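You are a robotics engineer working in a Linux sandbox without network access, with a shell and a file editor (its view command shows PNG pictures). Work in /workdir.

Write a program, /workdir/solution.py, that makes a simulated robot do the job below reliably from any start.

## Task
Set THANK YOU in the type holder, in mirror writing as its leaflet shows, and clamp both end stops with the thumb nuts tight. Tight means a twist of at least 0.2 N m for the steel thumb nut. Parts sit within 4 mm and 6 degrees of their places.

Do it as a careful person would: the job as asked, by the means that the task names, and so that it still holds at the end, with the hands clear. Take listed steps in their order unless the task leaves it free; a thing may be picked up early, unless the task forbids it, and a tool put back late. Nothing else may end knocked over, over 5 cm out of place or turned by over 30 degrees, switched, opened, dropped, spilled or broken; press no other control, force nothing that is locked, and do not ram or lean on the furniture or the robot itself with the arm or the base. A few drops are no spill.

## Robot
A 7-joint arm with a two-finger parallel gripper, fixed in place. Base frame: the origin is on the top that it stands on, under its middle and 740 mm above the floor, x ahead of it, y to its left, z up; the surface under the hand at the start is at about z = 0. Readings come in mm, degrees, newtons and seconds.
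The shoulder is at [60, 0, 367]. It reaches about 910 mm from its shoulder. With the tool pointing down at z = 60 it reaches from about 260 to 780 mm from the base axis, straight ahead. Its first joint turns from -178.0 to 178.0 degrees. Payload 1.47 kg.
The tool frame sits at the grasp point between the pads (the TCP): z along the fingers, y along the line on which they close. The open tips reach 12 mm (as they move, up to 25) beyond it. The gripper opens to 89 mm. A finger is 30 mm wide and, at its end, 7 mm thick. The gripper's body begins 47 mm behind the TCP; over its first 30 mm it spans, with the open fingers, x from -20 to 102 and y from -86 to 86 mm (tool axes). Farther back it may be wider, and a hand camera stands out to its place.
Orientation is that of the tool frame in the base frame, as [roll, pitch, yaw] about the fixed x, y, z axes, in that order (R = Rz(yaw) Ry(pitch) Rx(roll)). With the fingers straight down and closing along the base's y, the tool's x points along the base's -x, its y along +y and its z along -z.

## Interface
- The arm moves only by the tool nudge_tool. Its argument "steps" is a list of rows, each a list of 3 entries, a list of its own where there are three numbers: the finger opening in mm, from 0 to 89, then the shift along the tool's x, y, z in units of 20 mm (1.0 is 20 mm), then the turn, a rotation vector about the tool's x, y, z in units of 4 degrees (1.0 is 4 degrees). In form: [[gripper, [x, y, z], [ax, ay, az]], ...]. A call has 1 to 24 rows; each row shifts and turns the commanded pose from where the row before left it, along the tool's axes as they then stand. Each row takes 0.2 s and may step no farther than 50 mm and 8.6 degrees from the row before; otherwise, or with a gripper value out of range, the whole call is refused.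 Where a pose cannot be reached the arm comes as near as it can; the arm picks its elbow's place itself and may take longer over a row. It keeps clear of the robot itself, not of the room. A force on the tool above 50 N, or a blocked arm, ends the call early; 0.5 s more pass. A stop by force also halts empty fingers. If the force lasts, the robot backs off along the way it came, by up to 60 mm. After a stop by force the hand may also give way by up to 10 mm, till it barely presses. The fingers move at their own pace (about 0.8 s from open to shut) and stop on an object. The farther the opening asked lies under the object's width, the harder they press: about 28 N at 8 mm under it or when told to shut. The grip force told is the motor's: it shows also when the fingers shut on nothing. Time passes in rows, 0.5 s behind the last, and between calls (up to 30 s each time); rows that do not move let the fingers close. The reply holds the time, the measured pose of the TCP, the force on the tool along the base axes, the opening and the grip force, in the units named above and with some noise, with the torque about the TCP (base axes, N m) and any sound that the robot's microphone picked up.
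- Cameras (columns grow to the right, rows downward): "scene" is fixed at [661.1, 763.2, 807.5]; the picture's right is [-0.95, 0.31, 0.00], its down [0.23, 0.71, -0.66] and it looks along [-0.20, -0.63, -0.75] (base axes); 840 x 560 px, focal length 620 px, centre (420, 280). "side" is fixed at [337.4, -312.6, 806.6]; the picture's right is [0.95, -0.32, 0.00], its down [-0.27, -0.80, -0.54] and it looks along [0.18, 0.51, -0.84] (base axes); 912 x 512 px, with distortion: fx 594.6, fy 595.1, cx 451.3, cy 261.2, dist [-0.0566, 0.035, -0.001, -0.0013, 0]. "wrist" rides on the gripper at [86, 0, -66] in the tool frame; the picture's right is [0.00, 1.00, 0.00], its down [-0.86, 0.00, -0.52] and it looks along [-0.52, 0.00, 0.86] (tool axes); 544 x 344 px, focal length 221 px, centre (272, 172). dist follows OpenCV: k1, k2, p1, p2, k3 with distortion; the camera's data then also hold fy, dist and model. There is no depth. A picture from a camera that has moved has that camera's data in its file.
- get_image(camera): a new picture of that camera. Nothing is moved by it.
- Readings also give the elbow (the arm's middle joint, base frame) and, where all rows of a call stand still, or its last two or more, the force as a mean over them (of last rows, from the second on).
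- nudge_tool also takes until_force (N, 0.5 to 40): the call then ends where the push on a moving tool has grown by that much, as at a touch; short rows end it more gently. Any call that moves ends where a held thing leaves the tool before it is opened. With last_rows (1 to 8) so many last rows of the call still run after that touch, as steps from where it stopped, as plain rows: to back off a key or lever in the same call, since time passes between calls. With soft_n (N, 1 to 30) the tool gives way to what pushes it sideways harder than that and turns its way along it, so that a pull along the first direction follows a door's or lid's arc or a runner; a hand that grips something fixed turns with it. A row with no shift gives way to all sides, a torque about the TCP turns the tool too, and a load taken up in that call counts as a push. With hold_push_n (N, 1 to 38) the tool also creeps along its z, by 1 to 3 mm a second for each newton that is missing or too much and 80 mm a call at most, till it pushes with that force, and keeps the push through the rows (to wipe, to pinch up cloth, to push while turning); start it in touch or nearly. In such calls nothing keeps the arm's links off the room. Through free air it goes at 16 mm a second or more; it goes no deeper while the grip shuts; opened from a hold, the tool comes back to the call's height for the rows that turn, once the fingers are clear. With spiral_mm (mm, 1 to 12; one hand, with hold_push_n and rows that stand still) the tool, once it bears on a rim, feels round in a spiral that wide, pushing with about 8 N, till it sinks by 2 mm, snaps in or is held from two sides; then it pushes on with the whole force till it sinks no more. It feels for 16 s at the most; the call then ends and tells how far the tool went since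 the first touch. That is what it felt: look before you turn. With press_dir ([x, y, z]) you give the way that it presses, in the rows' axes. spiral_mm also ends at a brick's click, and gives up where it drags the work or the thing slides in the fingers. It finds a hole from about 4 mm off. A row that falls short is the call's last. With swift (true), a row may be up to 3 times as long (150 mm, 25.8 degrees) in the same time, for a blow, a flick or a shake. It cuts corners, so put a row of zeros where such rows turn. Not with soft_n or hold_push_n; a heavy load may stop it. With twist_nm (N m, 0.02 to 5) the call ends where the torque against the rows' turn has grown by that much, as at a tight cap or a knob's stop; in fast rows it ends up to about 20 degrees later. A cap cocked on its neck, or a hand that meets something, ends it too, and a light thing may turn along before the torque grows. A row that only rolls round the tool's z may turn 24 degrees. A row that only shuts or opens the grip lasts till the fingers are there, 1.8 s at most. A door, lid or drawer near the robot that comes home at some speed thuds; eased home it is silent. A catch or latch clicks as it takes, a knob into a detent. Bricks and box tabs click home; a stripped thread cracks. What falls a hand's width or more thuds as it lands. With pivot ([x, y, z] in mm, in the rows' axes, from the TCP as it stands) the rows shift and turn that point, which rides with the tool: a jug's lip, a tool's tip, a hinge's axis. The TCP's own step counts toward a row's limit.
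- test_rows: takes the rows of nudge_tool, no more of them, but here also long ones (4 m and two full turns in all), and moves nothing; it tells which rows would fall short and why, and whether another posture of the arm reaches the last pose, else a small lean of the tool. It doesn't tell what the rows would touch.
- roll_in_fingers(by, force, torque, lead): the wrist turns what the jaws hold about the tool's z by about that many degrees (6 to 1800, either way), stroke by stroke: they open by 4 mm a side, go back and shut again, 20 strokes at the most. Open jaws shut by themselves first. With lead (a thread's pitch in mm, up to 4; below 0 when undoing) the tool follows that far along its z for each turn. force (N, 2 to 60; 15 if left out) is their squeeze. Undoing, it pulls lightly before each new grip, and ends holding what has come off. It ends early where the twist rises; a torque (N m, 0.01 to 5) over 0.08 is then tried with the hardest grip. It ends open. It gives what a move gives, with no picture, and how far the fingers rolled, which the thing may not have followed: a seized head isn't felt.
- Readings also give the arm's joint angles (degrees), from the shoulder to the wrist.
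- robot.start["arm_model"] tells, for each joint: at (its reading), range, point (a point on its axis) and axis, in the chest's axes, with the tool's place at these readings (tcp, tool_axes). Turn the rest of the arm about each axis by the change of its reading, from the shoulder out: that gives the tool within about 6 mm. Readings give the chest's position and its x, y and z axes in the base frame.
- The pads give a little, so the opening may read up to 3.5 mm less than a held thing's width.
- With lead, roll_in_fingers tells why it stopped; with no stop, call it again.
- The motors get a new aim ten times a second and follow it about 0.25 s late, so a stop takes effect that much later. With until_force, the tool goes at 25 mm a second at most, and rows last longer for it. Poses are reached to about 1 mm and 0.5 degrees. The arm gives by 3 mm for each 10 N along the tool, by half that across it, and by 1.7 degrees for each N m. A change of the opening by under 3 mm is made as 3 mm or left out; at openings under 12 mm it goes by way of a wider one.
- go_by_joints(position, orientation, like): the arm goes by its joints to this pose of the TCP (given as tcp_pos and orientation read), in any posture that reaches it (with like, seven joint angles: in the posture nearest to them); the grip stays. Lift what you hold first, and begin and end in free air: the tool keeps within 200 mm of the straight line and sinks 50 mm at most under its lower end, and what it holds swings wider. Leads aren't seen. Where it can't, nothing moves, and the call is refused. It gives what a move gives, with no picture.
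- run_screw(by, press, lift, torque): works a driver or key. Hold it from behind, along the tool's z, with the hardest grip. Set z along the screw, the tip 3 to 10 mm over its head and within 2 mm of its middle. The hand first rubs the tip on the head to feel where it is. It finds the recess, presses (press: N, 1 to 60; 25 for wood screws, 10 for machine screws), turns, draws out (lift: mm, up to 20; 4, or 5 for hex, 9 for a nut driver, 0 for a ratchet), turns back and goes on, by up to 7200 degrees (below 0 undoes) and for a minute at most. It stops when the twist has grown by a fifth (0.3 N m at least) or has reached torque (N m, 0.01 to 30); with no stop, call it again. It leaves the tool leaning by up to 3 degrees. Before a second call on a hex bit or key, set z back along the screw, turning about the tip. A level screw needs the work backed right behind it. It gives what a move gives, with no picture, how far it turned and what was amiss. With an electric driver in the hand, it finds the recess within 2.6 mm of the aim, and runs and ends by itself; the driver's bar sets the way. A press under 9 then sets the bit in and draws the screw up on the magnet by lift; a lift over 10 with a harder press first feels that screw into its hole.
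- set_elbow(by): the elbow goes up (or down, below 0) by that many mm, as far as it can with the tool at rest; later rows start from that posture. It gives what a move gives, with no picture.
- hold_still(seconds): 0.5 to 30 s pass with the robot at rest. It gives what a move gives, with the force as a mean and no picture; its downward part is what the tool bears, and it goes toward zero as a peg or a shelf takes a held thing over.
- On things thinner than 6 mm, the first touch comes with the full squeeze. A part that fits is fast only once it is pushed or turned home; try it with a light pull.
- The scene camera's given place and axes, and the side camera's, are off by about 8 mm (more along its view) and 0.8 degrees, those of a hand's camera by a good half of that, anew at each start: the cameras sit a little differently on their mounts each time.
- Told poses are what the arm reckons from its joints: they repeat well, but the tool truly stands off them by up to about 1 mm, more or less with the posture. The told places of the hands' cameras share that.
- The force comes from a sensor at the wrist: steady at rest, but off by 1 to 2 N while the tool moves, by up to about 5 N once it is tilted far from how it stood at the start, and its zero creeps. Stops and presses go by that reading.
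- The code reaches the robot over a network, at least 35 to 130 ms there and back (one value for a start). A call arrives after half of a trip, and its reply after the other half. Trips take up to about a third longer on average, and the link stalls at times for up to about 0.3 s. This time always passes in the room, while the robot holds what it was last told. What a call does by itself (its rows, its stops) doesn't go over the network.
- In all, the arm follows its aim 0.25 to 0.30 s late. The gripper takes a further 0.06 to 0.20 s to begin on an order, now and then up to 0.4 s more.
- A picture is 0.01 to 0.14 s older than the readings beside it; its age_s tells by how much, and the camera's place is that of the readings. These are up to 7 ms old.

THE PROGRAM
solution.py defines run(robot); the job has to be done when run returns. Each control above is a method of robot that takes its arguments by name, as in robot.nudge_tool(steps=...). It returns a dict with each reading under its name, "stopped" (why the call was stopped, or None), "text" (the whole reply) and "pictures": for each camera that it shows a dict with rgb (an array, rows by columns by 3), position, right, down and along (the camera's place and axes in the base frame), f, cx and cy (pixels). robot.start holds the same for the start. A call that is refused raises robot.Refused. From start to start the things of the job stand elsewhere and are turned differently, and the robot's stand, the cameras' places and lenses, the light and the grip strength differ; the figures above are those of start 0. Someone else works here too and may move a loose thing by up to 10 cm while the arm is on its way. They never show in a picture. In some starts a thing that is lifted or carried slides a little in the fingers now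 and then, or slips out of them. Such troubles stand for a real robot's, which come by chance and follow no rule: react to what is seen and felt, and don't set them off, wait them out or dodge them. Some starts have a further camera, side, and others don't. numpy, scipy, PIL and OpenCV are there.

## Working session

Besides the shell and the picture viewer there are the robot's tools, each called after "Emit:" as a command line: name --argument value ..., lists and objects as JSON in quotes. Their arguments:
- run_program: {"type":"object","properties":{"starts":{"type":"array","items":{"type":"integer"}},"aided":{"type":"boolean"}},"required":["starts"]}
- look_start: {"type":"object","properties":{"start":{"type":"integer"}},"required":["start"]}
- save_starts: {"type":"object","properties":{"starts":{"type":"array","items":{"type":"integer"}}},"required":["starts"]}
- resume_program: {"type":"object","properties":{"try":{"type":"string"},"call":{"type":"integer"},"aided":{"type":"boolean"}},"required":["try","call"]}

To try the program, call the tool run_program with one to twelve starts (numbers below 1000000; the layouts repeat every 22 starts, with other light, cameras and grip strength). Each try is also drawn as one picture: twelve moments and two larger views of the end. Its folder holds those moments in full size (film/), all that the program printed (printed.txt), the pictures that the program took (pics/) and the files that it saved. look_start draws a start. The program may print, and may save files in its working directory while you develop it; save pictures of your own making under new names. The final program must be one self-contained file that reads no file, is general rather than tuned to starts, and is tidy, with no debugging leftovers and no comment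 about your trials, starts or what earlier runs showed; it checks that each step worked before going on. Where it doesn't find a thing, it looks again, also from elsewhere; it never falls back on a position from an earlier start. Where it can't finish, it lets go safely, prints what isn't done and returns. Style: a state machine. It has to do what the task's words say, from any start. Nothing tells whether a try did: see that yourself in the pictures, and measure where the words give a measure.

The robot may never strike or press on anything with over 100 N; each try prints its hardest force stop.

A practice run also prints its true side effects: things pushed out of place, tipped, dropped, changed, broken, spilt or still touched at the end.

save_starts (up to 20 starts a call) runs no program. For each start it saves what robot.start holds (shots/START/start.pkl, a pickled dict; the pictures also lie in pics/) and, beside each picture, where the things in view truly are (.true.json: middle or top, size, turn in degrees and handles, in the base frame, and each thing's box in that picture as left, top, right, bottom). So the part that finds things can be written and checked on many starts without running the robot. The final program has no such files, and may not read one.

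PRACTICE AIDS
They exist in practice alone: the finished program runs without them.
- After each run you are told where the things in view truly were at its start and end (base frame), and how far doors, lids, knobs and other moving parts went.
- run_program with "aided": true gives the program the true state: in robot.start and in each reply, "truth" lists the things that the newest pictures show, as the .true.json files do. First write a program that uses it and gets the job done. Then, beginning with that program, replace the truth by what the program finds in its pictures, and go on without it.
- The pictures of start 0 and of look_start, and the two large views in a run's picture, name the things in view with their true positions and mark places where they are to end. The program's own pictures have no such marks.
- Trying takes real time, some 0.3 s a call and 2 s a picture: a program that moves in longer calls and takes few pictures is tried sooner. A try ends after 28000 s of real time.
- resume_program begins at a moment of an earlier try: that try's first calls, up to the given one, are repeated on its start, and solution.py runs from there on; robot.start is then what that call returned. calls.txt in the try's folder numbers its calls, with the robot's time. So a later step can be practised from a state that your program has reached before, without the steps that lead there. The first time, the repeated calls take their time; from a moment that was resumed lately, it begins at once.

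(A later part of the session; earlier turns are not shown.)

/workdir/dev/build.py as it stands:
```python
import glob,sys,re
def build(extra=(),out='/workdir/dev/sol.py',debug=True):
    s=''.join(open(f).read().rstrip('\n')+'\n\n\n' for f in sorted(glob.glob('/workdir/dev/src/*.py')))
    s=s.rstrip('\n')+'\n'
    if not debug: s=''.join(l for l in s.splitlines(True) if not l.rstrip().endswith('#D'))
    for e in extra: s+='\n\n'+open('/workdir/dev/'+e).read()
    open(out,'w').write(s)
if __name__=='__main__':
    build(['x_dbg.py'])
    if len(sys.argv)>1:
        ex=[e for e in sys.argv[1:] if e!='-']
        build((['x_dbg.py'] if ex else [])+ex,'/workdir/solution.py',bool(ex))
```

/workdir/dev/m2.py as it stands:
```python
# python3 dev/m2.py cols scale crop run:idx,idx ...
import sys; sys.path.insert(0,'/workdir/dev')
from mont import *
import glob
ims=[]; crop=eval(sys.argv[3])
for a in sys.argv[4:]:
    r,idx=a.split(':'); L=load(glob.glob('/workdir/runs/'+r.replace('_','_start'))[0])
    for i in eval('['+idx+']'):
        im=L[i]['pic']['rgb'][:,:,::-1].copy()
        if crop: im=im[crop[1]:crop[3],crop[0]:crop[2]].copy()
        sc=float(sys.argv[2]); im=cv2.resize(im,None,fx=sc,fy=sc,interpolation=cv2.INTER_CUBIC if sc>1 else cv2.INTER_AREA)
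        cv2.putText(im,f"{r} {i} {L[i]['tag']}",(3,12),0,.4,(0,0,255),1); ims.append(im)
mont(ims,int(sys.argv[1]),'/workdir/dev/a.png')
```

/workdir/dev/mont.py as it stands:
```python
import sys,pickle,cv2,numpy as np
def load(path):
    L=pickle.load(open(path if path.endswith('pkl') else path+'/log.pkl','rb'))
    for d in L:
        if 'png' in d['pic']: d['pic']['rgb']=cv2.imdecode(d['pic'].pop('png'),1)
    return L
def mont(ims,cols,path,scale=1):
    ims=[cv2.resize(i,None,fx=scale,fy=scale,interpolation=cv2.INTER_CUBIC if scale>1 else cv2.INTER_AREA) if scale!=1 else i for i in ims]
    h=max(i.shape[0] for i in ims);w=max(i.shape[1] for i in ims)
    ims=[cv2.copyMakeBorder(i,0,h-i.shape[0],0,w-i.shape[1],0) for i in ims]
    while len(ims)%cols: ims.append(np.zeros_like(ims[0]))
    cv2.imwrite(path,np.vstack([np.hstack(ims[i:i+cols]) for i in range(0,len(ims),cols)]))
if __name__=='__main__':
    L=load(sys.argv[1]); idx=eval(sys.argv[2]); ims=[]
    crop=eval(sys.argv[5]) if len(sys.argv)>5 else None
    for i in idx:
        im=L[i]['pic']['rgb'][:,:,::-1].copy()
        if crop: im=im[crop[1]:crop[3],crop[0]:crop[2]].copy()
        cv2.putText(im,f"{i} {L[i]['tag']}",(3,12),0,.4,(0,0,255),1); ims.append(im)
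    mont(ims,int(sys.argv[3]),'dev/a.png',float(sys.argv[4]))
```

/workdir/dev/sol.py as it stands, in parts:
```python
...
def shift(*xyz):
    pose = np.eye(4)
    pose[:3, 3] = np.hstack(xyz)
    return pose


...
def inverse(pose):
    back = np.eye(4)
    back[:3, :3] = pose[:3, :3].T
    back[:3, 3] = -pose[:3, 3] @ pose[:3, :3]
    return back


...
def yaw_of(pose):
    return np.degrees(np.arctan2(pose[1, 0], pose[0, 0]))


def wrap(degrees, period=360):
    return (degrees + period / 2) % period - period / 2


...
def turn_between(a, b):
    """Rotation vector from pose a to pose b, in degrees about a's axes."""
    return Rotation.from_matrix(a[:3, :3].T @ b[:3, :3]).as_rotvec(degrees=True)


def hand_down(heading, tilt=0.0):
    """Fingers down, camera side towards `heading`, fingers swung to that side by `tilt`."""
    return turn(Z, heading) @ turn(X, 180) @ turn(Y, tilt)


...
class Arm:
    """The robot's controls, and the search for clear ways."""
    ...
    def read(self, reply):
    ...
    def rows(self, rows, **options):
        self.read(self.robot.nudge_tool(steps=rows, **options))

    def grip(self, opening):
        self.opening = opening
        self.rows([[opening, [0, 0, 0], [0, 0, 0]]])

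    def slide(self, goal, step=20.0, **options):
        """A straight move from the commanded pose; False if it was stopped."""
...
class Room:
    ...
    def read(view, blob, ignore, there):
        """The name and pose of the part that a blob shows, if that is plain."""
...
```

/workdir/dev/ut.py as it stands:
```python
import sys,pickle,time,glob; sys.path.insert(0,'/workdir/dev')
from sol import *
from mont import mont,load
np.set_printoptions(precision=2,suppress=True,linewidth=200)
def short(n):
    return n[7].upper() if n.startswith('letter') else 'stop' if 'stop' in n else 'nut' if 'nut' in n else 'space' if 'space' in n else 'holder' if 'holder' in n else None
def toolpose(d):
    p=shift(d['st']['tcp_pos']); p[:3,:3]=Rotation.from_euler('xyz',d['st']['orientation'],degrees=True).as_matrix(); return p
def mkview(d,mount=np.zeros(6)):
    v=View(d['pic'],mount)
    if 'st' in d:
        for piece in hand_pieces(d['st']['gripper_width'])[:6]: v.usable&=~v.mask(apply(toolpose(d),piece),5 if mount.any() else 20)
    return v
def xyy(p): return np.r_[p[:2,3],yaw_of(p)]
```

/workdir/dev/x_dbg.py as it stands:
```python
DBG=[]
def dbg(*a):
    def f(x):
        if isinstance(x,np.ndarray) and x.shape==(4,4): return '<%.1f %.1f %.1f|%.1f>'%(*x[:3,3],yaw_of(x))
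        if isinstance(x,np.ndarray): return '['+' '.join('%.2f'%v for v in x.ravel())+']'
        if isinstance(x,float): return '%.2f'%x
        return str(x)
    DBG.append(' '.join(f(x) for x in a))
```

```bash
cd /workdir; cat > dev/x_e1.py <<'E'
def run(robot):
    arm=Arm(robot); arm.opening=18
    def p(t,r=None): print(t,arm.pose[:3,3].round(1),round(yaw_of(arm.pose)),round(np.degrees(np.arccos(-arm.pose[2,2])),1),arm.joints.round(),arm.force,arm.width,arm.stopped and arm.stopped[:50], r and r['ft_torque'])
    p('start')
    for sg in (1,-1):
        r=robot.test_rows(steps=[[18,[0,0,0],[0,0,6*sg]]]*12); print(sg,r['text'][:400])
    arm.grip(38)
    for sg,n in ((-1,3),(-1,3),(-1,3),(1,6),(1,3),(1,3),(1,3),(1,3)):
        arm.rows([[38,[0,0,0],[0,0,6*sg]]]*n); p(sg*n*24)
E
python3 dev/build.py x_e1.py
```

```text
(no output)
```

Emit:
resume_program --try "015_start26" --call 272

```text
start 26: the program ran to its end; ended at 389 s after 11 calls; force stops 0; side effects: none; picture: runs/017_start26/film.png
truly, at the start (base frame, mm): type holder middle [240.0, -141.0, 19.0], turned -114.0 degrees; letter t type middle [553.0, -315.0, 12.0], turned 108.0 degrees; letter h type middle [-69.0, -313.0, 12.0], turned 145.0 degrees; letter a type middle [580.0, -454.0, 12.0], turned 75.0 degrees; letter n type middle [-103.0, -439.0, 12.0], turned 71.0 degrees; letter k type middle [471.0, -305.0, 12.0], turned 121.0 degrees; brass space middle [20.0, -309.0, 10.0], turned -138.0 degrees; letter y type middle [557.0, -106.0, 12.0], turned -99.0 degrees; letter o type middle [64.0, -343.0, 12.0], turned -29.0 degrees; letter u type middle [478.0, -257.0, 12.0], turned -90.0 degrees; black end stop middle [295.0, -366.0, 8.0], turned 102.0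 degrees; black end stop middle [-166.0, -315.0, 8.0], turned -90.0 degrees; steel thumb nut middle [58.0, -223.0, 7.0], turned -44.0 degrees; steel thumb nut middle [-17.0, -252.0, 7.0], turned 19.0 degrees; type leaflet middle [262.0, -528.0, 133.0], turned -179.0 degrees; letter r type middle [-70.0, -270.0, 12.0], turned 180.0 degrees
truly, at the end (base frame, mm): type holder middle [240.0, -141.0, 19.0], turned -114.0 degrees; letter t type middle [267.0, -79.0, 32.0], turned 67.0 degrees; letter h type middle [261.0, -93.0, 32.0], turned 66.0 degrees; letter a type middle [254.0, -110.0, 32.0], turned 66.0 degrees; letter n type middle [246.0, -125.0, 32.0], turned 66.0 degrees; letter k type middle [239.0, -141.0, 32.0], turned 66.0 degrees; brass space middle [233.0, -155.0, 30.0], turned 66.0 degrees; letter y type middle [227.0, -170.0, 32.0], turned 66.0 degrees; letter o type middle [220.0, -186.0, 32.0], turned -114.0 degrees; letter u type middle [213.0, -203.0, 32.0], turned 67.0 degrees; black end stop middle [281.0, -47.0, 20.0], turned 67.0 degrees; black end stop middle [199.0, -236.0, 20.0], turned -113.0 degrees; steel thumb nut middle [286.0, -36.0, 39.0], turned 175.0 degrees; steel thumb nut middle [-17.0, -252.0, 7.0], turned 19.0 degrees; letter e type middle [515.0, -270.0, 12.0], turned -177.0 degrees; letter v type middle [-10.0, -200.0, 12.0], turned 180.0 degrees
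start [286.2 -35.6  62. ] 66 0.3 [ -9.   6.   2. 175.   5.  -1. -78.] [ 0.   1.2 -2. ] 25.2 stopped in row 8: the force on the tool changed by None
1 every row is in reach
-1 would fall short: row 7, 8, 9, 10, 11, 12 (row 7: joint 7 at its end (1 is at the shoulder); short by 1.0 mm and 8.0 degrees; another posture of the arm reaches the last pose)
-72 [286.1 -36.6  63.4] 138 0.4 [ -22.    6.    3.  174.  -28.    0. -129.] [0.7 0.4 0.3] 37.6 None None
-72 [287.  -36.4  63.2] -150 0.2 [ -51.    9.   24.  170.  -64.    4. -174.] [0.7 0.9 0.9] 37.6 None None
-72 [287.2 -36.7  63.2] -135 0.3 [-103.   31.   69.  166.  -87.   29. -176.] [0.1 0.7 0.4] 37.6 None None
144 [286.9 -36.1  63.1] 81 0.1 [-99.  26.  66. 166. -85.  24. -32.] [0.4 0.9 0.5] 37.6 None None
72 [287.1 -35.9  63.1] 9 0.0 [-95.  23.  63. 167. -84.  20.  40.] [0.2 1.  0.3] 37.6 None None
72 [286.9 -35.8  63.1] -63 0.1 [-89.  19.  58. 167. -81.  16. 111.] [0.2 1.  0.4] 37.6 None None
72 [286.4 -35.9  62.7] -135 0.1 [-67.  12.  38. 168. -71.   7. 176.] [0.1 1.  0.4] 37.6 None None
72 [286.5 -36.1  63.3] 153 0.4 [ -3.   6.   4. 174.  33.   0. 174.] [0.5 1.2 0.1] 37.6 None None
```

```bash
cd /workdir; cat > dev/x_e1.py <<'E'
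def run(robot):
    arm=Arm(robot); arm.opening=18; R=[None]
    def rows(r,**k): R[0]=arm.read(robot.nudge_tool(steps=r,**k))
    def p(t): print(t,arm.pose[:3,3].round(1),round(yaw_of(arm.pose)),arm.joints.round()[[0,2,4,6]],arm.force,arm.width,arm.stopped and arm.stopped[:50], R[0]['ft_torque'][2])
    def nut():
        print('   nut',[(t['centre'],t['yaw']) for t in robot.get_image(camera='wrist')['truth'] if 'nut' in t['name'] and t['centre'][2]>20])
    rows([[18,[0,0,0.05],[0,0,0]]]); p('pre')
    for k in range(16):
        rows([[18,[0,0,24/360/20],[0,0,6]]]*7,twist_nm=0.1); p(k)
        if arm.stopped: break
        rows([[36,[0,0,0],[0,0,0]]]); rows([[36,[0,0,0],[0,0,-6]]]*7); rows([[18,[0,0,0],[0,0,0]]])
        if k in(0,1,5): nut()
    nut()
    for k in range(8):
        rows([[18,[0,0,0],[0,0,1]]]+[[18,[0,0,0],[0,0,0]]]*2); p('step')
    rows([[36,[0,0,0],[0,0,0]]]); p('open'); nut()
E
python3 dev/build.py x_e1.py
```

```text
(no output)
```

Emit:
resume_program --try "015_start26" --call 272 --aided true

```text
start 26: the program ran to its end; ended at 479 s after 64 calls; force stops 0; side effects: none; picture: runs/018_start26/film.png
truly, at the start (base frame, mm): type holder middle [240.0, -141.0, 19.0], turned -114.0 degrees; letter t type middle [553.0, -315.0, 12.0], turned 108.0 degrees; letter h type middle [-69.0, -313.0, 12.0], turned 145.0 degrees; letter a type middle [580.0, -454.0, 12.0], turned 75.0 degrees; letter n type middle [-103.0, -439.0, 12.0], turned 71.0 degrees; letter k type middle [471.0, -305.0, 12.0], turned 121.0 degrees; brass space middle [20.0, -309.0, 10.0], turned -138.0 degrees; letter y type middle [557.0, -106.0, 12.0], turned -99.0 degrees; letter o type middle [64.0, -343.0, 12.0], turned -29.0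 degrees; letter u type middle [478.0, -257.0, 12.0], turned -90.0 degrees; black end stop middle [295.0, -366.0, 8.0], turned 102.0 degrees; black end stop middle [-166.0, -315.0, 8.0], turned -90.0 degrees; steel thumb nut middle [58.0, -223.0, 7.0], turned -44.0 degrees; steel thumb nut middle [-17.0, -252.0, 7.0], turned 19.0 degrees; type leaflet middle [262.0, -528.0, 133.0], turned -179.0 degrees; letter r type middle [-70.0, -270.0, 12.0], turned 180.0 degrees
truly, at the end (base frame, mm): type holder middle [239.0, -141.0, 19.0], turned -113.0 degrees; letter t type middle [267.0, -78.0, 32.0], turned 67.0 degrees; letter h type middle [260.0, -93.0, 32.0], turned 67.0 degrees; letter a type middle [253.0, -109.0, 32.0], turned 67.0 degrees; letter n type middle [246.0, -125.0, 32.0], turned 67.0 degrees; letter k type middle [239.0, -141.0, 32.0], turned 67.0 degrees; brass space middle [233.0, -155.0, 30.0], turned 67.0 degrees; letter y type middle [227.0, -170.0, 32.0], turned 67.0 degrees; letter o type middle [220.0, -186.0, 32.0], turned -113.0 degrees; letter u type middle [212.0, -203.0, 32.0], turned 67.0 degrees; black end stop middle [280.0, -46.0, 19.0], turned 67.0 degrees; black end stop middle [199.0, -235.0, 20.0], turned -113.0 degrees; steel thumb nut middle [285.0, -35.0, 33.0], turned 153.0 degrees; steel thumb nut middle [-17.0, -252.0, 7.0], turned 19.0 degrees; letter e type middle [515.0, -270.0, 12.0], turned -177.0 degrees; letter v type middle [-10.0, -200.0, 12.0], turned 180.0 degrees
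pre [286.2 -35.6  62. ] 66 [ -9.   2.   5. -78.] [-0.1  1.   0.4] 25.2 None 0.02
0 [285.9 -36.4  61.6] -102 [ 20. -13.  56.  54.] [-1.8 -1.2  7.6] 25.2 None 0.02
   nut [([286.0, -36.0, 39.0], 3.0)]
1 [286.1 -36.2  60.9] -102 [ 19. -11.  58.  51.] [-1.6 -2.1  4.5] 26.0 None 0.02
   nut [([286.0, -36.0, 39.0], -165.0)]
2 [285.9 -35.8  60. ] -102 [17. -9. 59. 51.] [-2.1 -0.1  5.2] 25.6 None 0.0
3 [286.  -36.4  59.2] -102 [17. -9. 59. 51.] [-2.4 -1.1  7.4] 25.6 None 0.01
4 [286.  -36.4  58.2] -102 [15. -7. 60. 50.] [-0.7 -1.3  0.4] 26.0 None 0.02
5 [285.9 -36.3  57.5] -102 [14. -6. 61. 49.] [-2.7 -0.8  3.7] 25.2 None 0.01
   nut [([286.0, -36.0, 37.0], -116.0)]
6 [286.  -35.6  56.9] -102 [12. -4. 64. 46.] [1.2 0.1 0.5] 26.0 None -0.01
7 [286.  -36.1  56.3] -102 [14. -5. 63. 47.] [-0.8 -1.7 -0.8] 25.2 None 0.01
8 [285.8 -36.3  55.9] -102 [13. -4. 65. 46.] [ 0.6 -1.7  0.7] 25.6 None -0.04
9 [285.8 -36.2  55. ] -102 [11. -3. 65. 46.] [ 0. -1.  1.] 25.6 None -0.03
10 [285.7 -36.7  54.4] -102 [10. -2. 66. 44.] [ 0.7 -1.8  0.5] 25.2 None -0.02
11 [285.8 -35.6  53.3] -102 [10. -1. 68. 43.] [-4.   1.4  8.1] 26.0 None 0.02
12 [284.5 -36.3  52.4] -82 [ 3.  5. 65. 25.] [ 0.5 -0.7  0.5] 25.2 stopped in row 7: the torque grew by the amount as -0.08
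   nut [([284.0, -35.0, 34.0], 171.0)]
step [284.1 -35.9  52.3] -85 [ 4.  4. 65. 28.] [ 1.6 -1.7 -5.6] 25.2 None 0.1
step [283.4 -35.8  52.2] -89 [ 5.  4. 67. 31.] [ 1.  -1.9 -6.7] 25.2 None 0.08
step [283.5 -35.8  52.1] -93 [ 6.  2. 67. 35.] [-4.4  0.9  0.8] 25.2 None 0.08
step [283.6 -35.9  52.1] -97 [ 6.  2. 68. 38.] [-7.3  2.5 13.9] 25.2 None 0.04
step [283.4 -35.8  52. ] -101 [ 7.  2. 69. 41.] [-3.3  1.3  4.5] 25.2 None 0.06
step [283.2 -36.2  51.9] -105 [ 8.  1. 70. 44.] [-3.8 -1.3  0.8] 25.6 None 0.12
step [284.3 -36.   51.9] -109 [10. -1. 68. 50.] [-1.7  0.3 -6.9] 25.6 None 0.0
step [285.  -35.8  51.9] -113 [ 9. -0. 70. 52.] [-1.1 -1.5 -3.2] 26.0 None 0.13
open [285.4 -35.6  52.1] -114 [ 9. -0. 71. 52.] [0.2 1.1 0.6] 35.6 None -0.01
   nut [([285.0, -35.0, 33.0], 153.0)]
```

```bash
cd /workdir; cat > dev/x_e1.py <<'E'
def run(robot):
    arm=Arm(robot); arm.opening=18; R=[None]
    def rows(r,**k): R[0]=arm.read(robot.nudge_tool(steps=r,**k))
    def p(t): print(t,arm.pose[:3,3].round(1),round(yaw_of(arm.pose)),arm.force,arm.width,arm.stopped and arm.stopped[:16], R[0]['ft_torque'][2], R[0]['text'][-200:] if 'crack' in R[0]['text'] else '')
    def nut():
        print('   nut',[(t['centre'],t['yaw']) for t in robot.get_image(camera='wrist')['truth'] if 'nut' in t['name'] and t['centre'][2]>20])
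    home=shift(286.0,-36.0,57)@hand_down(66)
    def back():
        rows([[36,[0,0,0],[0,0,0]]]); a=wrap(yaw_of(arm.pose)-66-150)+150-360 if abs(wrap(yaw_of(arm.pose)-66))>20 else 0
        if a: rows([[36,[0,0,0],[0,0,a/4/8]]]*8)
        arm.aim=arm.pose; arm.opening=36; arm.slide(home); rows([[18,[0,0,0],[0,0,0]]])
    back(); p('home')
    for k in range(18):
        rows([[18,[0,0,0.005],[0,0,6]]]*7,twist_nm=0.08)
        if k%3==0 or arm.stopped: p(k)
        if arm.stopped: break
        back()
        if k in(0,1,5): nut()
    nut(); back(); p('regrip')
    for k in range(14):
        rows([[18,[0,0,0],[0,0,1]]]+[[18,[0,0,0],[0,0,0]]]*2); p('step')
        if R[0]['ft_torque'][2]>0.45: break
    rows([[36,[0,0,0],[0,0,0]]]); p('open'); nut()
E
python3 dev/build.py x_e1.py
```

```text
(no output)
```

Emit:
resume_program --try "015_start26" --call 272 --aided true

```text
start 26: the program ran to its end; ended at 506 s after 88 calls; force stops 0; side effects: none; picture: runs/019_start26/film.png
truly, at the start (base frame, mm): type holder middle [240.0, -141.0, 19.0], turned -114.0 degrees; letter t type middle [553.0, -315.0, 12.0], turned 108.0 degrees; letter h type middle [-69.0, -313.0, 12.0], turned 145.0 degrees; letter a type middle [580.0, -454.0, 12.0], turned 75.0 degrees; letter n type middle [-103.0, -439.0, 12.0], turned 71.0 degrees; letter k type middle [471.0, -305.0, 12.0], turned 121.0 degrees; brass space middle [20.0, -309.0, 10.0], turned -138.0 degrees; letter y type middle [557.0, -106.0, 12.0], turned -99.0 degrees; letter o type middle [64.0, -343.0, 12.0], turned -29.0 degrees; letter u type middle [478.0, -257.0, 12.0], turned -90.0 degrees; black end stop middle [295.0, -366.0, 8.0], turned 102.0 degrees; black end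 stop middle [-166.0, -315.0, 8.0], turned -90.0 degrees; steel thumb nut middle [58.0, -223.0, 7.0], turned -44.0 degrees; steel thumb nut middle [-17.0, -252.0, 7.0], turned 19.0 degrees; type leaflet middle [262.0, -528.0, 133.0], turned -179.0 degrees; letter r type middle [-70.0, -270.0, 12.0], turned 180.0 degrees
truly, at the end (base frame, mm): type holder middle [240.0, -141.0, 19.0], turned -114.0 degrees; letter t type middle [267.0, -78.0, 32.0], turned 67.0 degrees; letter h type middle [260.0, -93.0, 32.0], turned 67.0 degrees; letter a type middle [253.0, -110.0, 32.0], turned 66.0 degrees; letter n type middle [246.0, -125.0, 32.0], turned 66.0 degrees; letter k type middle [239.0, -141.0, 32.0], turned 66.0 degrees; brass space middle [233.0, -155.0, 30.0], turned 66.0 degrees; letter y type middle [227.0, -170.0, 32.0], turned 66.0 degrees; letter o type middle [220.0, -186.0, 32.0], turned -114.0 degrees; letter u type middle [212.0, -203.0, 32.0], turned 67.0 degrees; black end stop middle [281.0, -47.0, 19.0], turned 67.0 degrees; black end stop middle [198.0, -236.0, 20.0], turned -113.0 degrees; steel thumb nut middle [285.0, -36.0, 33.0], turned 166.0 degrees; steel thumb nut middle [-17.0, -252.0, 7.0], turned 19.0 degrees; letter e type middle [515.0, -270.0, 12.0], turned -177.0 degrees; letter v type middle [-10.0, -200.0, 12.0], turned 180.0 degrees
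home [285.6 -36.5  57.4] 66 [0.  1.  0.9] 25.2 None -0.01 
0 [286.1 -35.2  56.9] -102 [1.  5.1 0.2] 25.2 None 0.0 
   nut [([286.0, -36.0, 39.0], 3.0)]
   nut [([286.0, -36.0, 39.0], -164.0)]
3 [286.  -35.4  56.2] -102 [2.1 0.6 0.6] 25.6 None -0.01 
   nut [([286.0, -36.0, 37.0], -116.0)]
6 [285.9 -36.   56.4] -102 [1.6 1.5 0.5] 26.0 None -0.03 
9 [285.9 -35.6  56.1] -102 [3.7 2.4 0.6] 26.0 None 0.01 
12 [285.6 -35.7  55.9] -81 [0.4 2.  0.4] 25.2 stopped in row 7 -0.15 
   nut [([285.0, -36.0, 34.0], 173.0)]
regrip [285.7 -35.3  57.1] 66 [-1.3  4.6  2.9] 25.2 None 0.03 
step [285.8 -35.4  57. ] 62 [-1.7  2.3  0.7] 25.2 None 0.18 
step [285.7 -35.6  56.9] 58 [-2.   4.7  3.9] 25.6 None 0.1 
step [285.5 -36.1  56.8] 54 [-2.4  2.   1.3] 25.6 None 0.15 
step [285.5 -36.   56.7] 50 [-3.3  1.7  3.2] 26.0 None 0.13 
step [285.8 -35.7  56.6] 46 [-2.1  4.4  2.3] 26.0 None 0.09 
step [285.6 -35.9  56.5] 42 [-3.6  1.3  1.9] 26.0 None 0.1 
step [285.7 -35.8  56.4] 38 [-1.6  3.9  0.8] 25.6 None 0.03 
step [285.5 -35.8  56.3] 34 [-2.7  2.6  0.6] 25.2 None -0.01 
step [285.7 -35.6  56.4] 30 [-2.6  2.8  2.2] 25.2 None 0.17 
step [285.6 -35.6  56.3] 26 [-2.4  3.9  0.5] 25.6 None 0.15 
step [285.6 -35.8  56.4] 22 [-2.2  4.7  0.7] 26.0 None 0.09 
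step [285.7 -35.7  56.4] 18 [-2.2  4.2  0.9] 26.0 None 0.1 
step [285.9 -35.7  56.3] 14 [-2.3  4.8  1.3] 26.0 None 0.06 
step [286.2 -35.5  56.4] 10 [-0.2  1.3  0.5] 25.6 None 0.07 
open [286.3 -35.7  56.4] 10 [0.  0.9 0.6] 36.0 None -0.01 
   nut [([285.0, -36.0, 33.0], 166.0)]
```

```bash
cd /workdir; grep -n get_image runs/019_start26/calls.txt | tail -3; cat > dev/x_e1.py <<'E'
def run(robot):
    arm=Arm(robot); arm.opening=18; R=[None]
    def rows(r,**k): R[0]=arm.read(robot.nudge_tool(steps=r,**k))
    def p(t): print(t,arm.pose[:3,3].round(1),round(yaw_of(arm.pose)),arm.force,arm.width,R[0]['grasp_force'],arm.stopped and arm.stopped[:60], R[0]['ft_torque'][2], R[0]['text'][-200:] if 'crack' in R[0]['text'] else '',nut())
    def nut(): return [(t['centre'][2],t['yaw']) for t in robot.get_image(camera='wrist')['truth'] if 'nut' in t['name'] and t['centre'][2]>20]
    home=shift(285.7,-35.7,57)@hand_down(40)
    def back(g):
        rows([[36,[0,0,0],[0,0,0]]])
        arm.aim=arm.pose; arm.opening=36; arm.slide(home); rows([[g,[0,0,0],[0,0,0]]])
    for g,tw,sp in ((18,.15,1),(18,.22,1),(18,.3,1),(12,.3,1),(0,.3,1),(0,.3,3),(0,.4,3)):
        back(g); rows([[g,[0,0,0],[0,0,sp]]]*12,twist_nm=tw); p((g,tw,sp))
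    for tq in (.25,.35,.5):
        back(36); R[0]=arm.read(robot.roll_in_fingers(by=60,force=15,torque=tq,lead=1.0)); p(('roll',tq,R[0]['fingers rolled']))
E
python3 dev/build.py x_e1.py
```

```text
308:308 430.7 s get_image
340:340 483.1 s get_image
360:360 506.3 s get_image
```

Emit:
resume_program --try "019_start26" --call 360 --aided true

```text
start 26: the program ran to its end; ended at 595 s after 50 calls; force stops 0; side effects: none; picture: runs/020_start26/film.png
truly, at the start (base frame, mm): type holder middle [240.0, -141.0, 19.0], turned -114.0 degrees; letter t type middle [553.0, -315.0, 12.0], turned 108.0 degrees; letter h type middle [-69.0, -313.0, 12.0], turned 145.0 degrees; letter a type middle [580.0, -454.0, 12.0], turned 75.0 degrees; letter n type middle [-103.0, -439.0, 12.0], turned 71.0 degrees; letter k type middle [471.0, -305.0, 12.0], turned 121.0 degrees; brass space middle [20.0, -309.0, 10.0], turned -138.0 degrees; letter y type middle [557.0, -106.0, 12.0], turned -99.0 degrees; letter o type middle [64.0, -343.0, 12.0], turned -29.0 degrees; letter u type middle [478.0, -257.0, 12.0], turned -90.0 degrees; black end stop middle [295.0, -366.0, 8.0], turned 102.0 degrees; black end stop middle [-166.0, -315.0, 8.0], turned -90.0 degrees; steel thumb nut middle [58.0, -223.0, 7.0], turned -44.0 degrees; steel thumb nut middle [-17.0, -252.0, 7.0], turned 19.0 degrees; type leaflet middle [262.0, -528.0, 133.0], turned -179.0 degrees; letter r type middle [-70.0, -270.0, 12.0], turned 180.0 degrees
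truly, at the end (base frame, mm): type holder middle [239.0, -141.0, 19.0], turned -114.0 degrees; letter t type middle [267.0, -78.0, 32.0], turned 67.0 degrees; letter h type middle [260.0, -93.0, 32.0], turned 67.0 degrees; letter a type middle [253.0, -110.0, 32.0], turned 66.0 degrees; letter n type middle [246.0, -125.0, 32.0], turned 66.0 degrees; letter k type middle [239.0, -141.0, 32.0], turned 66.0 degrees; brass space middle [233.0, -155.0, 30.0], turned 66.0 degrees; letter y type middle [227.0, -170.0, 32.0], turned 66.0 degrees; letter o type middle [220.0, -186.0, 32.0], turned -114.0 degrees; letter u type middle [212.0, -203.0, 32.0], turned 67.0 degrees; black end stop middle [281.0, -46.0, 19.0], turned 67.0 degrees; black end stop middle [198.0, -236.0, 20.0], turned -113.0 degrees; steel thumb nut middle [285.0, -36.0, 33.0], turned 163.0 degrees; steel thumb nut middle [-17.0, -252.0, 7.0], turned 19.0 degrees; letter e type middle [515.0, -270.0, 12.0], turned -177.0 degrees; letter v type middle [-10.0, -200.0, 12.0], turned 180.0 degrees
(18, 0.15, 1) [285.3 -35.9  57.1] 31 [0.4 2.  0.6] 25.2 20.6 stopped in row 3: the torque grew by the amount asked; the c -0.15  [(33.0, 166.0)]
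(18, 0.22, 1) [285.9 -35.5  57. ] 29 [0.4 1.2 1.2] 25.2 20.6 stopped in row 4: the torque grew by the amount asked; the c -0.07  [(33.0, 166.0)]
(18, 0.3, 1) [286.  -35.5  56.8] 27 [0.  1.4 1.8] 25.6 20.6 stopped in row 5: the torque grew by the amount asked; the c -0.04  [(33.0, 166.0)]
(12, 0.3, 1) [285.8 -35.7  56.8] -8 [0.  0.9 0.8] 25.6 21.5 None 0.2  [(33.0, 165.0)]
(0, 0.3, 1) [286.  -35.4  57.3] 26 [0.2 1.4 0.8] 25.6 21.9 stopped in row 5: the torque grew by the amount asked; the c -0.03  [(33.0, 165.0)]
(0, 0.3, 3) [286.1 -35.7  57.1] -4 [0.5 1.3 0.9] 25.6 21.9 stopped in row 5: the torque grew by the amount asked; the c -0.04  [(33.0, 165.0)]
(0, 0.4, 3) [285.6 -35.4  57. ] -104 [0.  1.  2.7] 26.0 22.1 None 0.17  [(33.0, 164.0)]
('roll', 0.25, 60.0) [285.3 -35.5  56.8] -22 [0.1 1.  1. ] 38.7 0.0 None 0.0  [(33.0, 164.0)]
('roll', 0.35, 60.0) [285.7 -35.5  57.1] -20 [0.1 1.4 0.9] 39.3 0.2 None -0.02  [(33.0, 164.0)]
('roll', 0.5, 60.0) [285.7 -35.5  56.7] -20 [0.1 1.4 0.6] 39.3 0.0 None -0.01  [(33.0, 163.0)]
```

```bash
cd /workdir; python3 - <<'E'
import pickle,glob
for f in sorted(glob.glob('runs/01[45]*/log.pkl')):
    L=pickle.load(open(f,'rb')); print(f,[d['st']['grasp_force'] for d in L if d['tag'].startswith('carry')][:14])
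E
grep -A14 '^tighten' runs/015_start29/dbg.txt runs/015_start31/dbg.txt -h | grep 'rolled\|stopped\|tighten' | cut -c1-150
python3 dev/m2.py 3 0.8 None 015_29:85,86,87 015_31:84,85,86; grep -n 'pic' runs/015_start29/dbg.txt | sed -n '78,88p' | tr '\n' ' '
```

```text
runs/014_start0/log.pkl [27.3, 28.2, 27.5, 27.5, 27.7, 27.4, 27.0, 27.4, 27.6, 27.8, 22.5, 22.3, 25.0]
runs/015_start24/log.pkl [28.0]
runs/015_start26/log.pkl [21.9, 20.7, 21.8, 21.7, 21.0, 21.7, 22.0, 21.4, 21.4, 21.6, 17.9, 21.7]
runs/015_start28/log.pkl [24.3, 24.1, 24.3, 24.6, 24.0]
runs/015_start29/log.pkl [26.8, 26.4, 26.7, 26.7, 26.7, 26.3, 26.5, 26.8, 26.6, 26.6, 21.7, 21.3, 26.2]
runs/015_start30/log.pkl [26.8, 27.5, 26.8, 27.3]
runs/015_start31/log.pkl [27.6, 27.6, 27.5, 27.6, 27.7, 27.8, 27.5, 27.4, 27.9, 27.4, 21.8, 27.5]
tighten nut <87.8 551.7 62.3|100.0>
  NEWKEYS {'fingers rolled': '900.0', 'strokes': '7'}
  rolled 900.00 [-1.36 0.73 5.53] 38.70
  rolled 900.00 [-1.12 0.69 1.73] 38.70
  stopped roll_in_fingers the twist at the wrist rose to the torque asked for [88.0, 550.3, 55.8] [-0.4, 0.0, 0.1]
  rolled 679.00 [-1.48 0.76 0.23] 38.70
tighten nut <253.9 432.1 62.1|84.6>
  NEWKEYS {'fingers rolled': '900.0', 'strokes': '6'}
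  rolled 900.00 [-0.49 -0.38 4.23] 38.90
  rolled 900.00 [-0.18 -0.20 2.13] 38.90
  stopped roll_in_fingers the twist at the wrist rose to the torque asked for [253.8, 432.6, 55.9] [-0.2, -0.3, 0.3]
  rolled 411.00 [0.18 -0.61 0.33] 39.60
268:  pic 65 call 241 271:  pic 66 call 244 317:pick stop <374.6 300.1 84.2|169.8> 318:  pic 67 call 281 322:  pic 68 call 285 325:  pic 69 call 288 345:  pic 70 call 303 347:pick stop <89.9 538.6 92.6|100.0> 348:  pic 71 call 306 352:  pic 72 call 310 355:  pic 73 call 313 
```

```bash
cd /workdir; cat > dev/tr.py <<'E'
# track changes of truth
import sys; sys.path.insert(0,'/workdir/dev')
from ut import *
for r in sys.argv[1:]:
    L=pickle.load(open(glob.glob('/workdir/runs/'+r.replace('_','_start'))[0]+'/log.pkl','rb')); seen=set(); print(r)
    for i,d in enumerate(L):
        for t in d['truth'] or []:
            n=short(t['name'])
            if n and n!='holder' and not d['tag'].startswith('carry') and (t['tilt']>5 or abs(t['foot_top_z'][0])>1 and t['foot_top_z'][0] not in (12,20,26,27,19,11)):
                k=(n,tuple(np.round(np.array(t['centre'])/4)))
                if k not in seen: seen.add(k); print('  ',i,d['tag'],n,t['centre'],t['size'],'yaw',t['yaw'],'tilt',t['tilt'],t['foot_top_z'])
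E
python3 dev/tr.py 015_29 015_30 015_31; python3 - <<'E'
import cv2,sys
sys.path.insert(0,'/workdir/dev')
from mont import mont
import glob
mont([cv2.imread(sorted(glob.glob(f'/workdir/runs/015_start{s}/film/*'))[-1]) for s in (29,31)],2,'/workdir/dev/b.png',0.8)
E
python3 dev/m2.py 3 0.8 None 015_29:77,78,79 015_31:84,85,86
```

```text
015_29
   51 pick Y Y [272.0, 702.0, 14.0] [17.0, 21.0, 23.0] yaw 109.0 tilt 0 [2.0, 25.0]
   77 search nut nut [135.0, 532.0, 12.0] [26.0, 26.0, 13.0] yaw -104.0 tilt 52 [-6.0, 31.0]
015_30
015_31
```

View /workdir/dev/a.png

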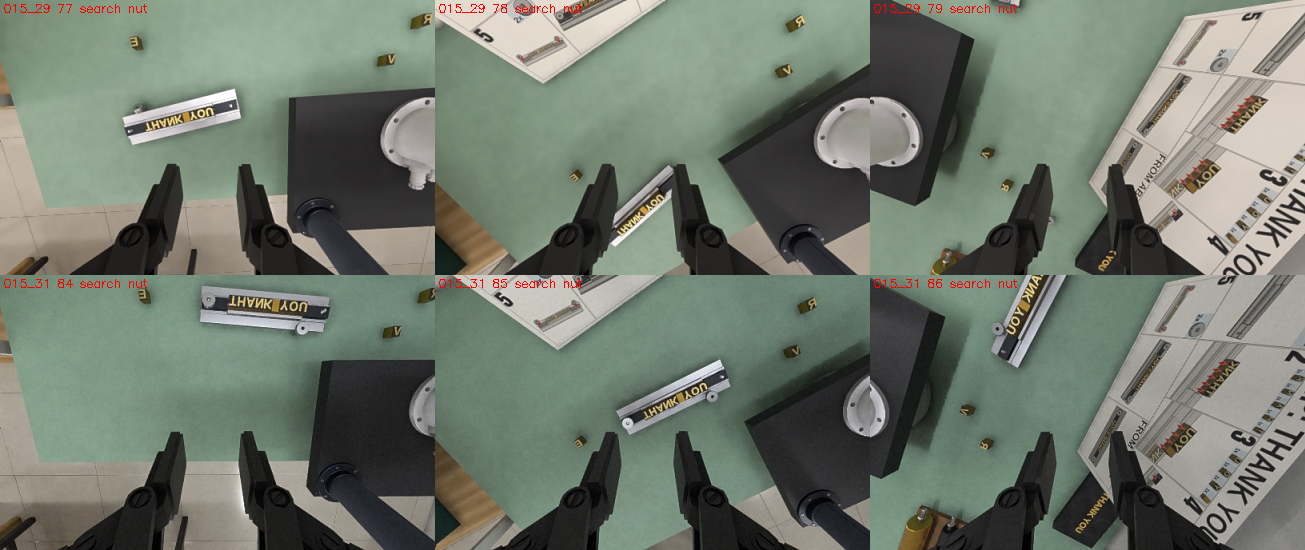

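```bash
cd /workdir; grep -m2 -B4 -A3 'no longer' runs/015_start24/dbg.txt | cut -c1-120; grep -m1 -B4 -A3 'no longer' runs/015_start28/dbg.txt | cut -c1-120;  grep -m2 -B4 -A3 'no longer' runs/015_start30/dbg.txt | cut -c1-120; grep calibrated runs/015*/dbg.txt | cut -c1-140
```

```text
choose H <72.0 379.1 106.8|-30.5>
pick H <72.0 379.1 106.8|-30.5>
  pic 22 call 58
  misfit 0.43
! setback H the H is no longer where it was seen
inspect H <194.5 10.2 78.8|-32.1>
  pic 23 call 60
  look at <174.0 23.0 11.5|57.8> 1 nUssNnO?sAEKYRV
--
choose H <182.9 39.3 111.0|59.9>
pick H <182.9 39.3 111.0|59.9>
  pic 30 call 75
  misfit 0.42
! setback H the H is no longer where it was seen
inspect H <193.5 7.6 78.3|-32.7>
  pic 31 call 77
  look at <172.5 20.7 11.5|57.6> 1 nUssNnOsAEKY?RV
choose space <96.1 363.5 106.9|-6.6>
pick space <96.1 363.5 106.9|-6.6>
  pic 44 call 147
  misfit 0.28
! setback space the space is no longer where it was seen
inspect space <157.4 236.4 78.3|32.2>
inspect space <157.4 236.4 78.3|32.2>
inspect space <157.4 236.4 78.3|32.2>
choose N <223.9 375.4 106.2|85.5>
pick N <223.9 375.4 106.2|85.5>
  pic 42 call 158
  misfit 0.44
! setback N the N is no longer where it was seen
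inspect N <211.2 34.8 78.4|12.0>
  pic 43 call 160
  look at <188.0 30.0 11.5|-77.9> 1 OsnsKEYUVnsRN
--
choose N <204.3 39.0 111.0|30.3>
pick N <204.3 39.0 111.0|30.3>
  pic 44 call 162
  misfit 0.45
! setback N the N is no longer where it was seen
inspect N <210.9 34.9 78.4|12.7>
  pic 45 call 164
  look at <186.8 29.6 11.5|-77.4> 1 OsnsKEYUVnsRN
runs/015_start24/dbg.txt:  calibrated [0.30 2.02 3.63 0.27 -0.34 0.24] <123.1 349.5 0.0|149.7> 0.17 4
runs/015_start26/dbg.txt:  calibrated [0.75 -2.04 -12.14 0.17 0.08 -0.35] <240.0 -141.1 0.0|66.0> 0.15 4
runs/015_start28/dbg.txt:  calibrated [-43.21 -17.43 37.64 -4.86 18.50 0.36] <462.7 244.6 0.0|96.0> inf 3
runs/015_start28/dbg.txt:  calibrated [-0.67 2.43 8.70 0.11 0.16 0.06] <87.9 365.4 0.0|173.6> 0.14 4
runs/015_start29/dbg.txt:  calibrated [6.28 -0.66 3.98 0.70 -0.15 -0.38] <107.8 438.0 0.0|100.3> 0.21 4
runs/015_start30/dbg.txt:  calibrated [-1.65 -1.34 2.46 0.12 0.01 0.17] <222.3 349.8 0.0|85.3> 0.30 4
runs/015_start31/dbg.txt:  calibrated [4.08 3.18 0.99 -0.06 -0.07 0.81] <244.2 317.9 0.0|84.8> 0.16 4
```

```bash
cd /workdir; python3 dev/m2.py 3 0.8 None 015_24:22,23 015_28:44,1,2,3,4,5 015_30:42; head -12 runs/015_start28/dbg.txt | cut -c1-150
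```

```text
survey T <-106.1 395.0 252.3|-180.0>
  NEWKEYS {'mean force': '[-0.24, -0.04, -0.12]'}
  pic 0 call 3
  leaflet <407.0 425.0 0.0|-2.0> 1.00
  pic 1 call 5
  pic 2 call 7
  pic 3 call 9
  pic 4 call 11
  holder <448.0 328.5 0.0|88.5> 0.11 4
calibrate T <457.9 -132.7 330.1|71.6>
  pic 5 call 14
  pic 6 call 16
```

View /workdir/dev/a.png

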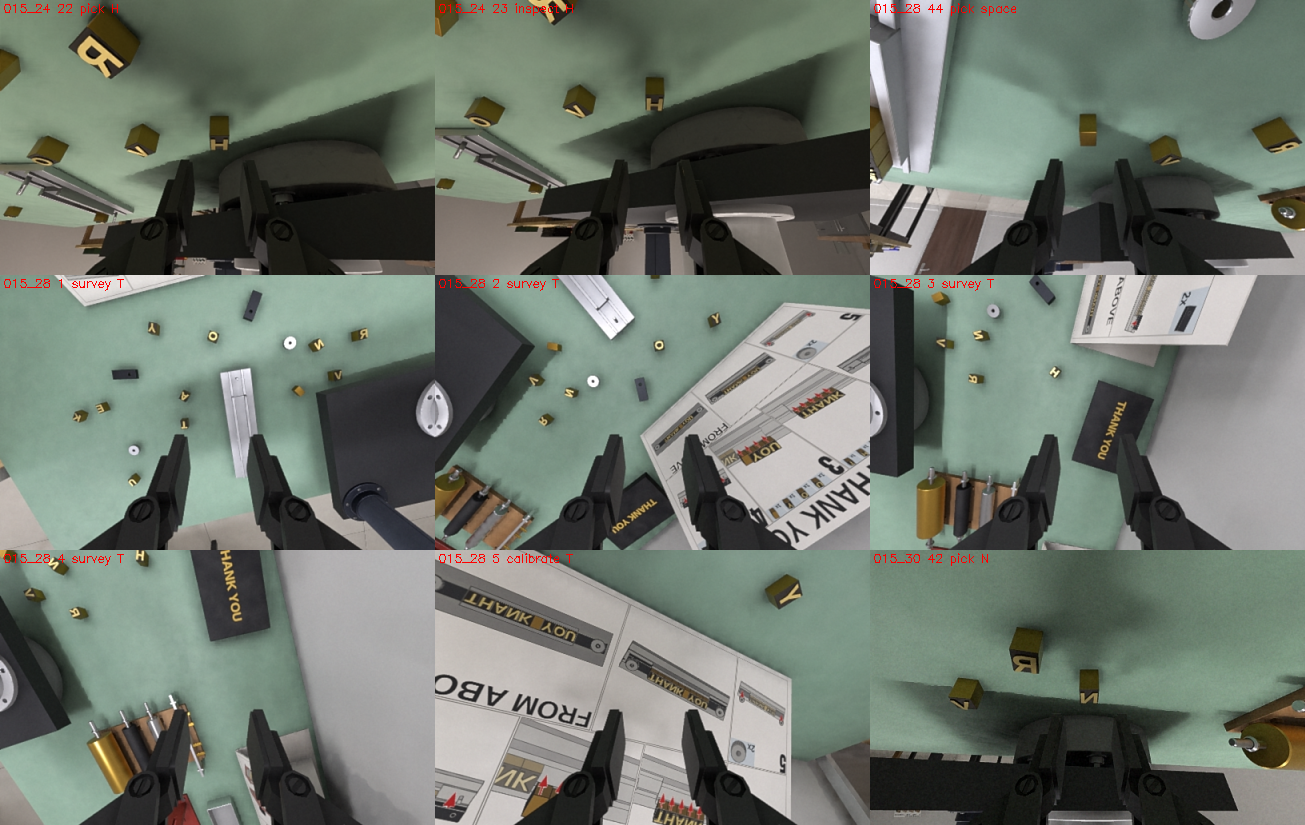

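```bash
cd /workdir; cat > dev/x_e1.py <<'E'
def run(robot):
    arm=Arm(robot); arm.opening=13; R=[None]
    def rows(r,**k): R[0]=arm.read(robot.nudge_tool(steps=r,**k))
    nom=arm.pose@shift(0,-0.9,38)
    def p(t): print(t,(inverse(nom)@arm.pose)[:3,3].round(1),turn_between(nom,arm.pose).round(1),(arm.force@nom[:3,:3]).round(1),arm.stopped and arm.stopped[:150])
    for x,y in ((0,0),(0,1.5),(1.5,0),(-1,-1.5),(2.5,1)):
        arm.slide(nom@shift(x,y,-29),5); p(('at',x,y))
        t=R[0]['clock'] if R[0] else 0
        arm.slide(nom@shift(x,y,-20),1,until_force=3); p('  touch')
        rows([[13,[0,0,0],[0,0,0]]]*4,hold_push_n=8,spiral_mm=4); p('  spiral'); 
        if x==y==0: print(R[0]['text'][:500])
        arm.aim=arm.pose
        arm.slide(arm.pose@shift(0,0,30),1.5,until_force=10); p('  down')
        arm.aim=arm.pose; d=(inverse(nom)@arm.pose)[2,3]
        arm.slide(arm.pose@shift(0,0,-29-d),3)
E
python3 dev/build.py x_e1.py
```

```text
(no output)
```

Emit:
resume_program --try "015_start29" --call 244

```text
start 29: the program ran to its end; ended at 412 s after 25 calls; force stops 0; side effects: ty stop0 is still touched; picture: runs/021_start29/film.png
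truly, at the start (base frame, mm): type holder middle [108.0, 438.0, 19.0], turned -80.0 degrees; letter t type middle [354.0, 493.0, 12.0], turned 135.0 degrees; letter h type middle [376.0, 3.0, 12.0], turned -12.0 degrees; letter a type middle [412.0, 149.0, 12.0], turned -45.0 degrees; letter n type middle [286.0, 4.0, 12.0], turned -168.0 degrees; letter k type middle [454.0, 571.0, 12.0], turned 82.0 degrees; brass space middle [253.0, 234.0, 10.0], turned 121.0 degrees; letter y type middle [272.0, 702.0, 12.0], turned 108.0 degrees; letter o type middle [358.0, 73.0, 12.0], turned 167.0 degrees; letter u type middle [258.0, 315.0, 12.0], turned 35.0 degrees; black end stop middle [371.0, 309.0, 8.0], turned 170.0 degrees; black end stop middle [300.0, 68.0, 8.0], turned 78.0 degrees; steel thumb nut middle [309.0, 389.0, 7.0], turned 111.0 degrees; steel thumb nut middle [404.0, -122.0, 7.0], turned 180.0 degrees; letter e type middle [270.0, 515.0, 12.0], turned -87.0 degrees
truly, at the end (base frame, mm): type holder middle [109.0, 438.0, 19.0], turned -80.0 degrees; letter t type middle [98.0, 504.0, 32.0], turned 100.0 degrees; letter h type middle [100.0, 488.0, 32.0], turned 100.0 degrees; letter a type middle [103.0, 471.0, 32.0], turned 100.0 degrees; letter n type middle [106.0, 454.0, 32.0], turned 100.0 degrees; letter k type middle [109.0, 437.0, 32.0], turned 100.0 degrees; brass space middle [112.0, 422.0, 30.0], turned 100.0 degrees; letter y type middle [114.0, 406.0, 32.0], turned 100.0 degrees; letter o type middle [117.0, 389.0, 32.0], turned -80.0 degrees; letter u type middle [120.0, 371.0, 32.0], turned 100.0 degrees; black end stop middle [93.0, 539.0, 51.0], turned 101.0 degrees; black end stop middle [300.0, 68.0, 8.0], turned 78.0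 degrees; steel thumb nut middle [309.0, 389.0, 7.0], turned 111.0 degrees; steel thumb nut middle [404.0, -122.0, 7.0], turned 180.0 degrees; letter e type middle [270.0, 515.0, 12.0], turned -87.0 degrees
anged by as much as was asked; the commanded pose now lies on the row's line, as far along as the tool got
('at', 0, 1.5) [  0.1   0.8 -28.3] [ 0.  -0.1 -0.1] [ 0.  -0.1  1.2] None
  touch [  0.1   0.8 -19.6] [ 0.  -0.1 -0.1] [ 0.2 -0.2  1.1] None
  spiral [-0.1  1.5  1.7] [0.3 1.8 2.3] [ 6.1  1.7 -2.6] None
  down [-0.4  1.6  1.7] [0.2 1.8 2. ] [-0.9  0.4 -1.4] stopped in row 4: the force on the tool changed by as much as was asked; the commanded pose now lies on the row's line, as far along as the tool got
('at', 1.5, 0) [  1.1   0.6 -29.6] [ 0.1 -0.2  0.4] [-0.1 -0.   1.4] None
  touch [  1.9   0.1 -23.6] [ 0.1 -0.1  0.4] [ 0.4  0.1 -0.2] stopped in row 9: the force on the tool changed by as much as was asked; the commanded pose now lies on the row's line, as far along as the tool got
  spiral [0.6 1.4 2.1] [-0.   0.8  0.4] [-0.5 -0.2 -0.5] stopped in row 4: it sank and bears again, or is held from two sides; the commanded pose is now the measured one
  down [0.6 1.4 2.1] [-0.   0.7  0.4] [-0.7 -0.2 -0.8] stopped in row 4: the force on the tool changed by as much as was asked; the commanded pose now lies on the row's line, as far along as the tool got
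('at', -1, -1.5) [ -1.2  -1.1 -28.3] [-0.1  0.2 -0.1] [-0.3 -0.2  1.2] None
  touch [  0.  -1. -23.] [-0.1  0.3 -0.1] [ 0.2 -0.2 -0.1] stopped in row 9: the force on the tool changed by as much as was asked; the commanded pose now lies on the row's line, as far along as the tool got
  spiral [ 0.4  1.4 -9.8] [-0.2  1.1 -0.1] [ 0.3 -0.3 -0.6] stopped in row 4: it sank and bears again, or is held from two sides; the commanded pose is now the measured one
  down [0.5 1.5 2.1] [-0.2  0.9 -0.1] [-0.6 -0.1 -1. ] stopped in row 13: the force on the tool changed by as much as was asked; the commanded pose now lies on the row's line, as far along as the tool got
('at', 2.5, 1) [  2.6   0.3 -28.9] [ 0.   0.1 -0.1] [-0.1 -0.2  1.2] None
  touch [  3.7   0.7 -22.8] [-0.1  0.1 -0.1] [ 0.3 -0.2 -0.1] stopped in row 9: the force on the tool changed by as much as was asked; the commanded pose now lies on the row's line, as far along as the tool got
  spiral [ 0.2  2.9 -9.6] [ 0.1  1.  -0.2] [ 0.  -0.8 -0.9] stopped in row 4: it sank and bears again, or is held from two sides; the commanded pose is now the measured one
  down [ 0.3  2.8 -9.7] [ 0.1  0.9 -0.2] [-0.8 -0.6 -0.9] stopped in row 5: the force on the tool changed by as much as was asked; the commanded pose now lies on the row's line, as far along as the tool got
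```

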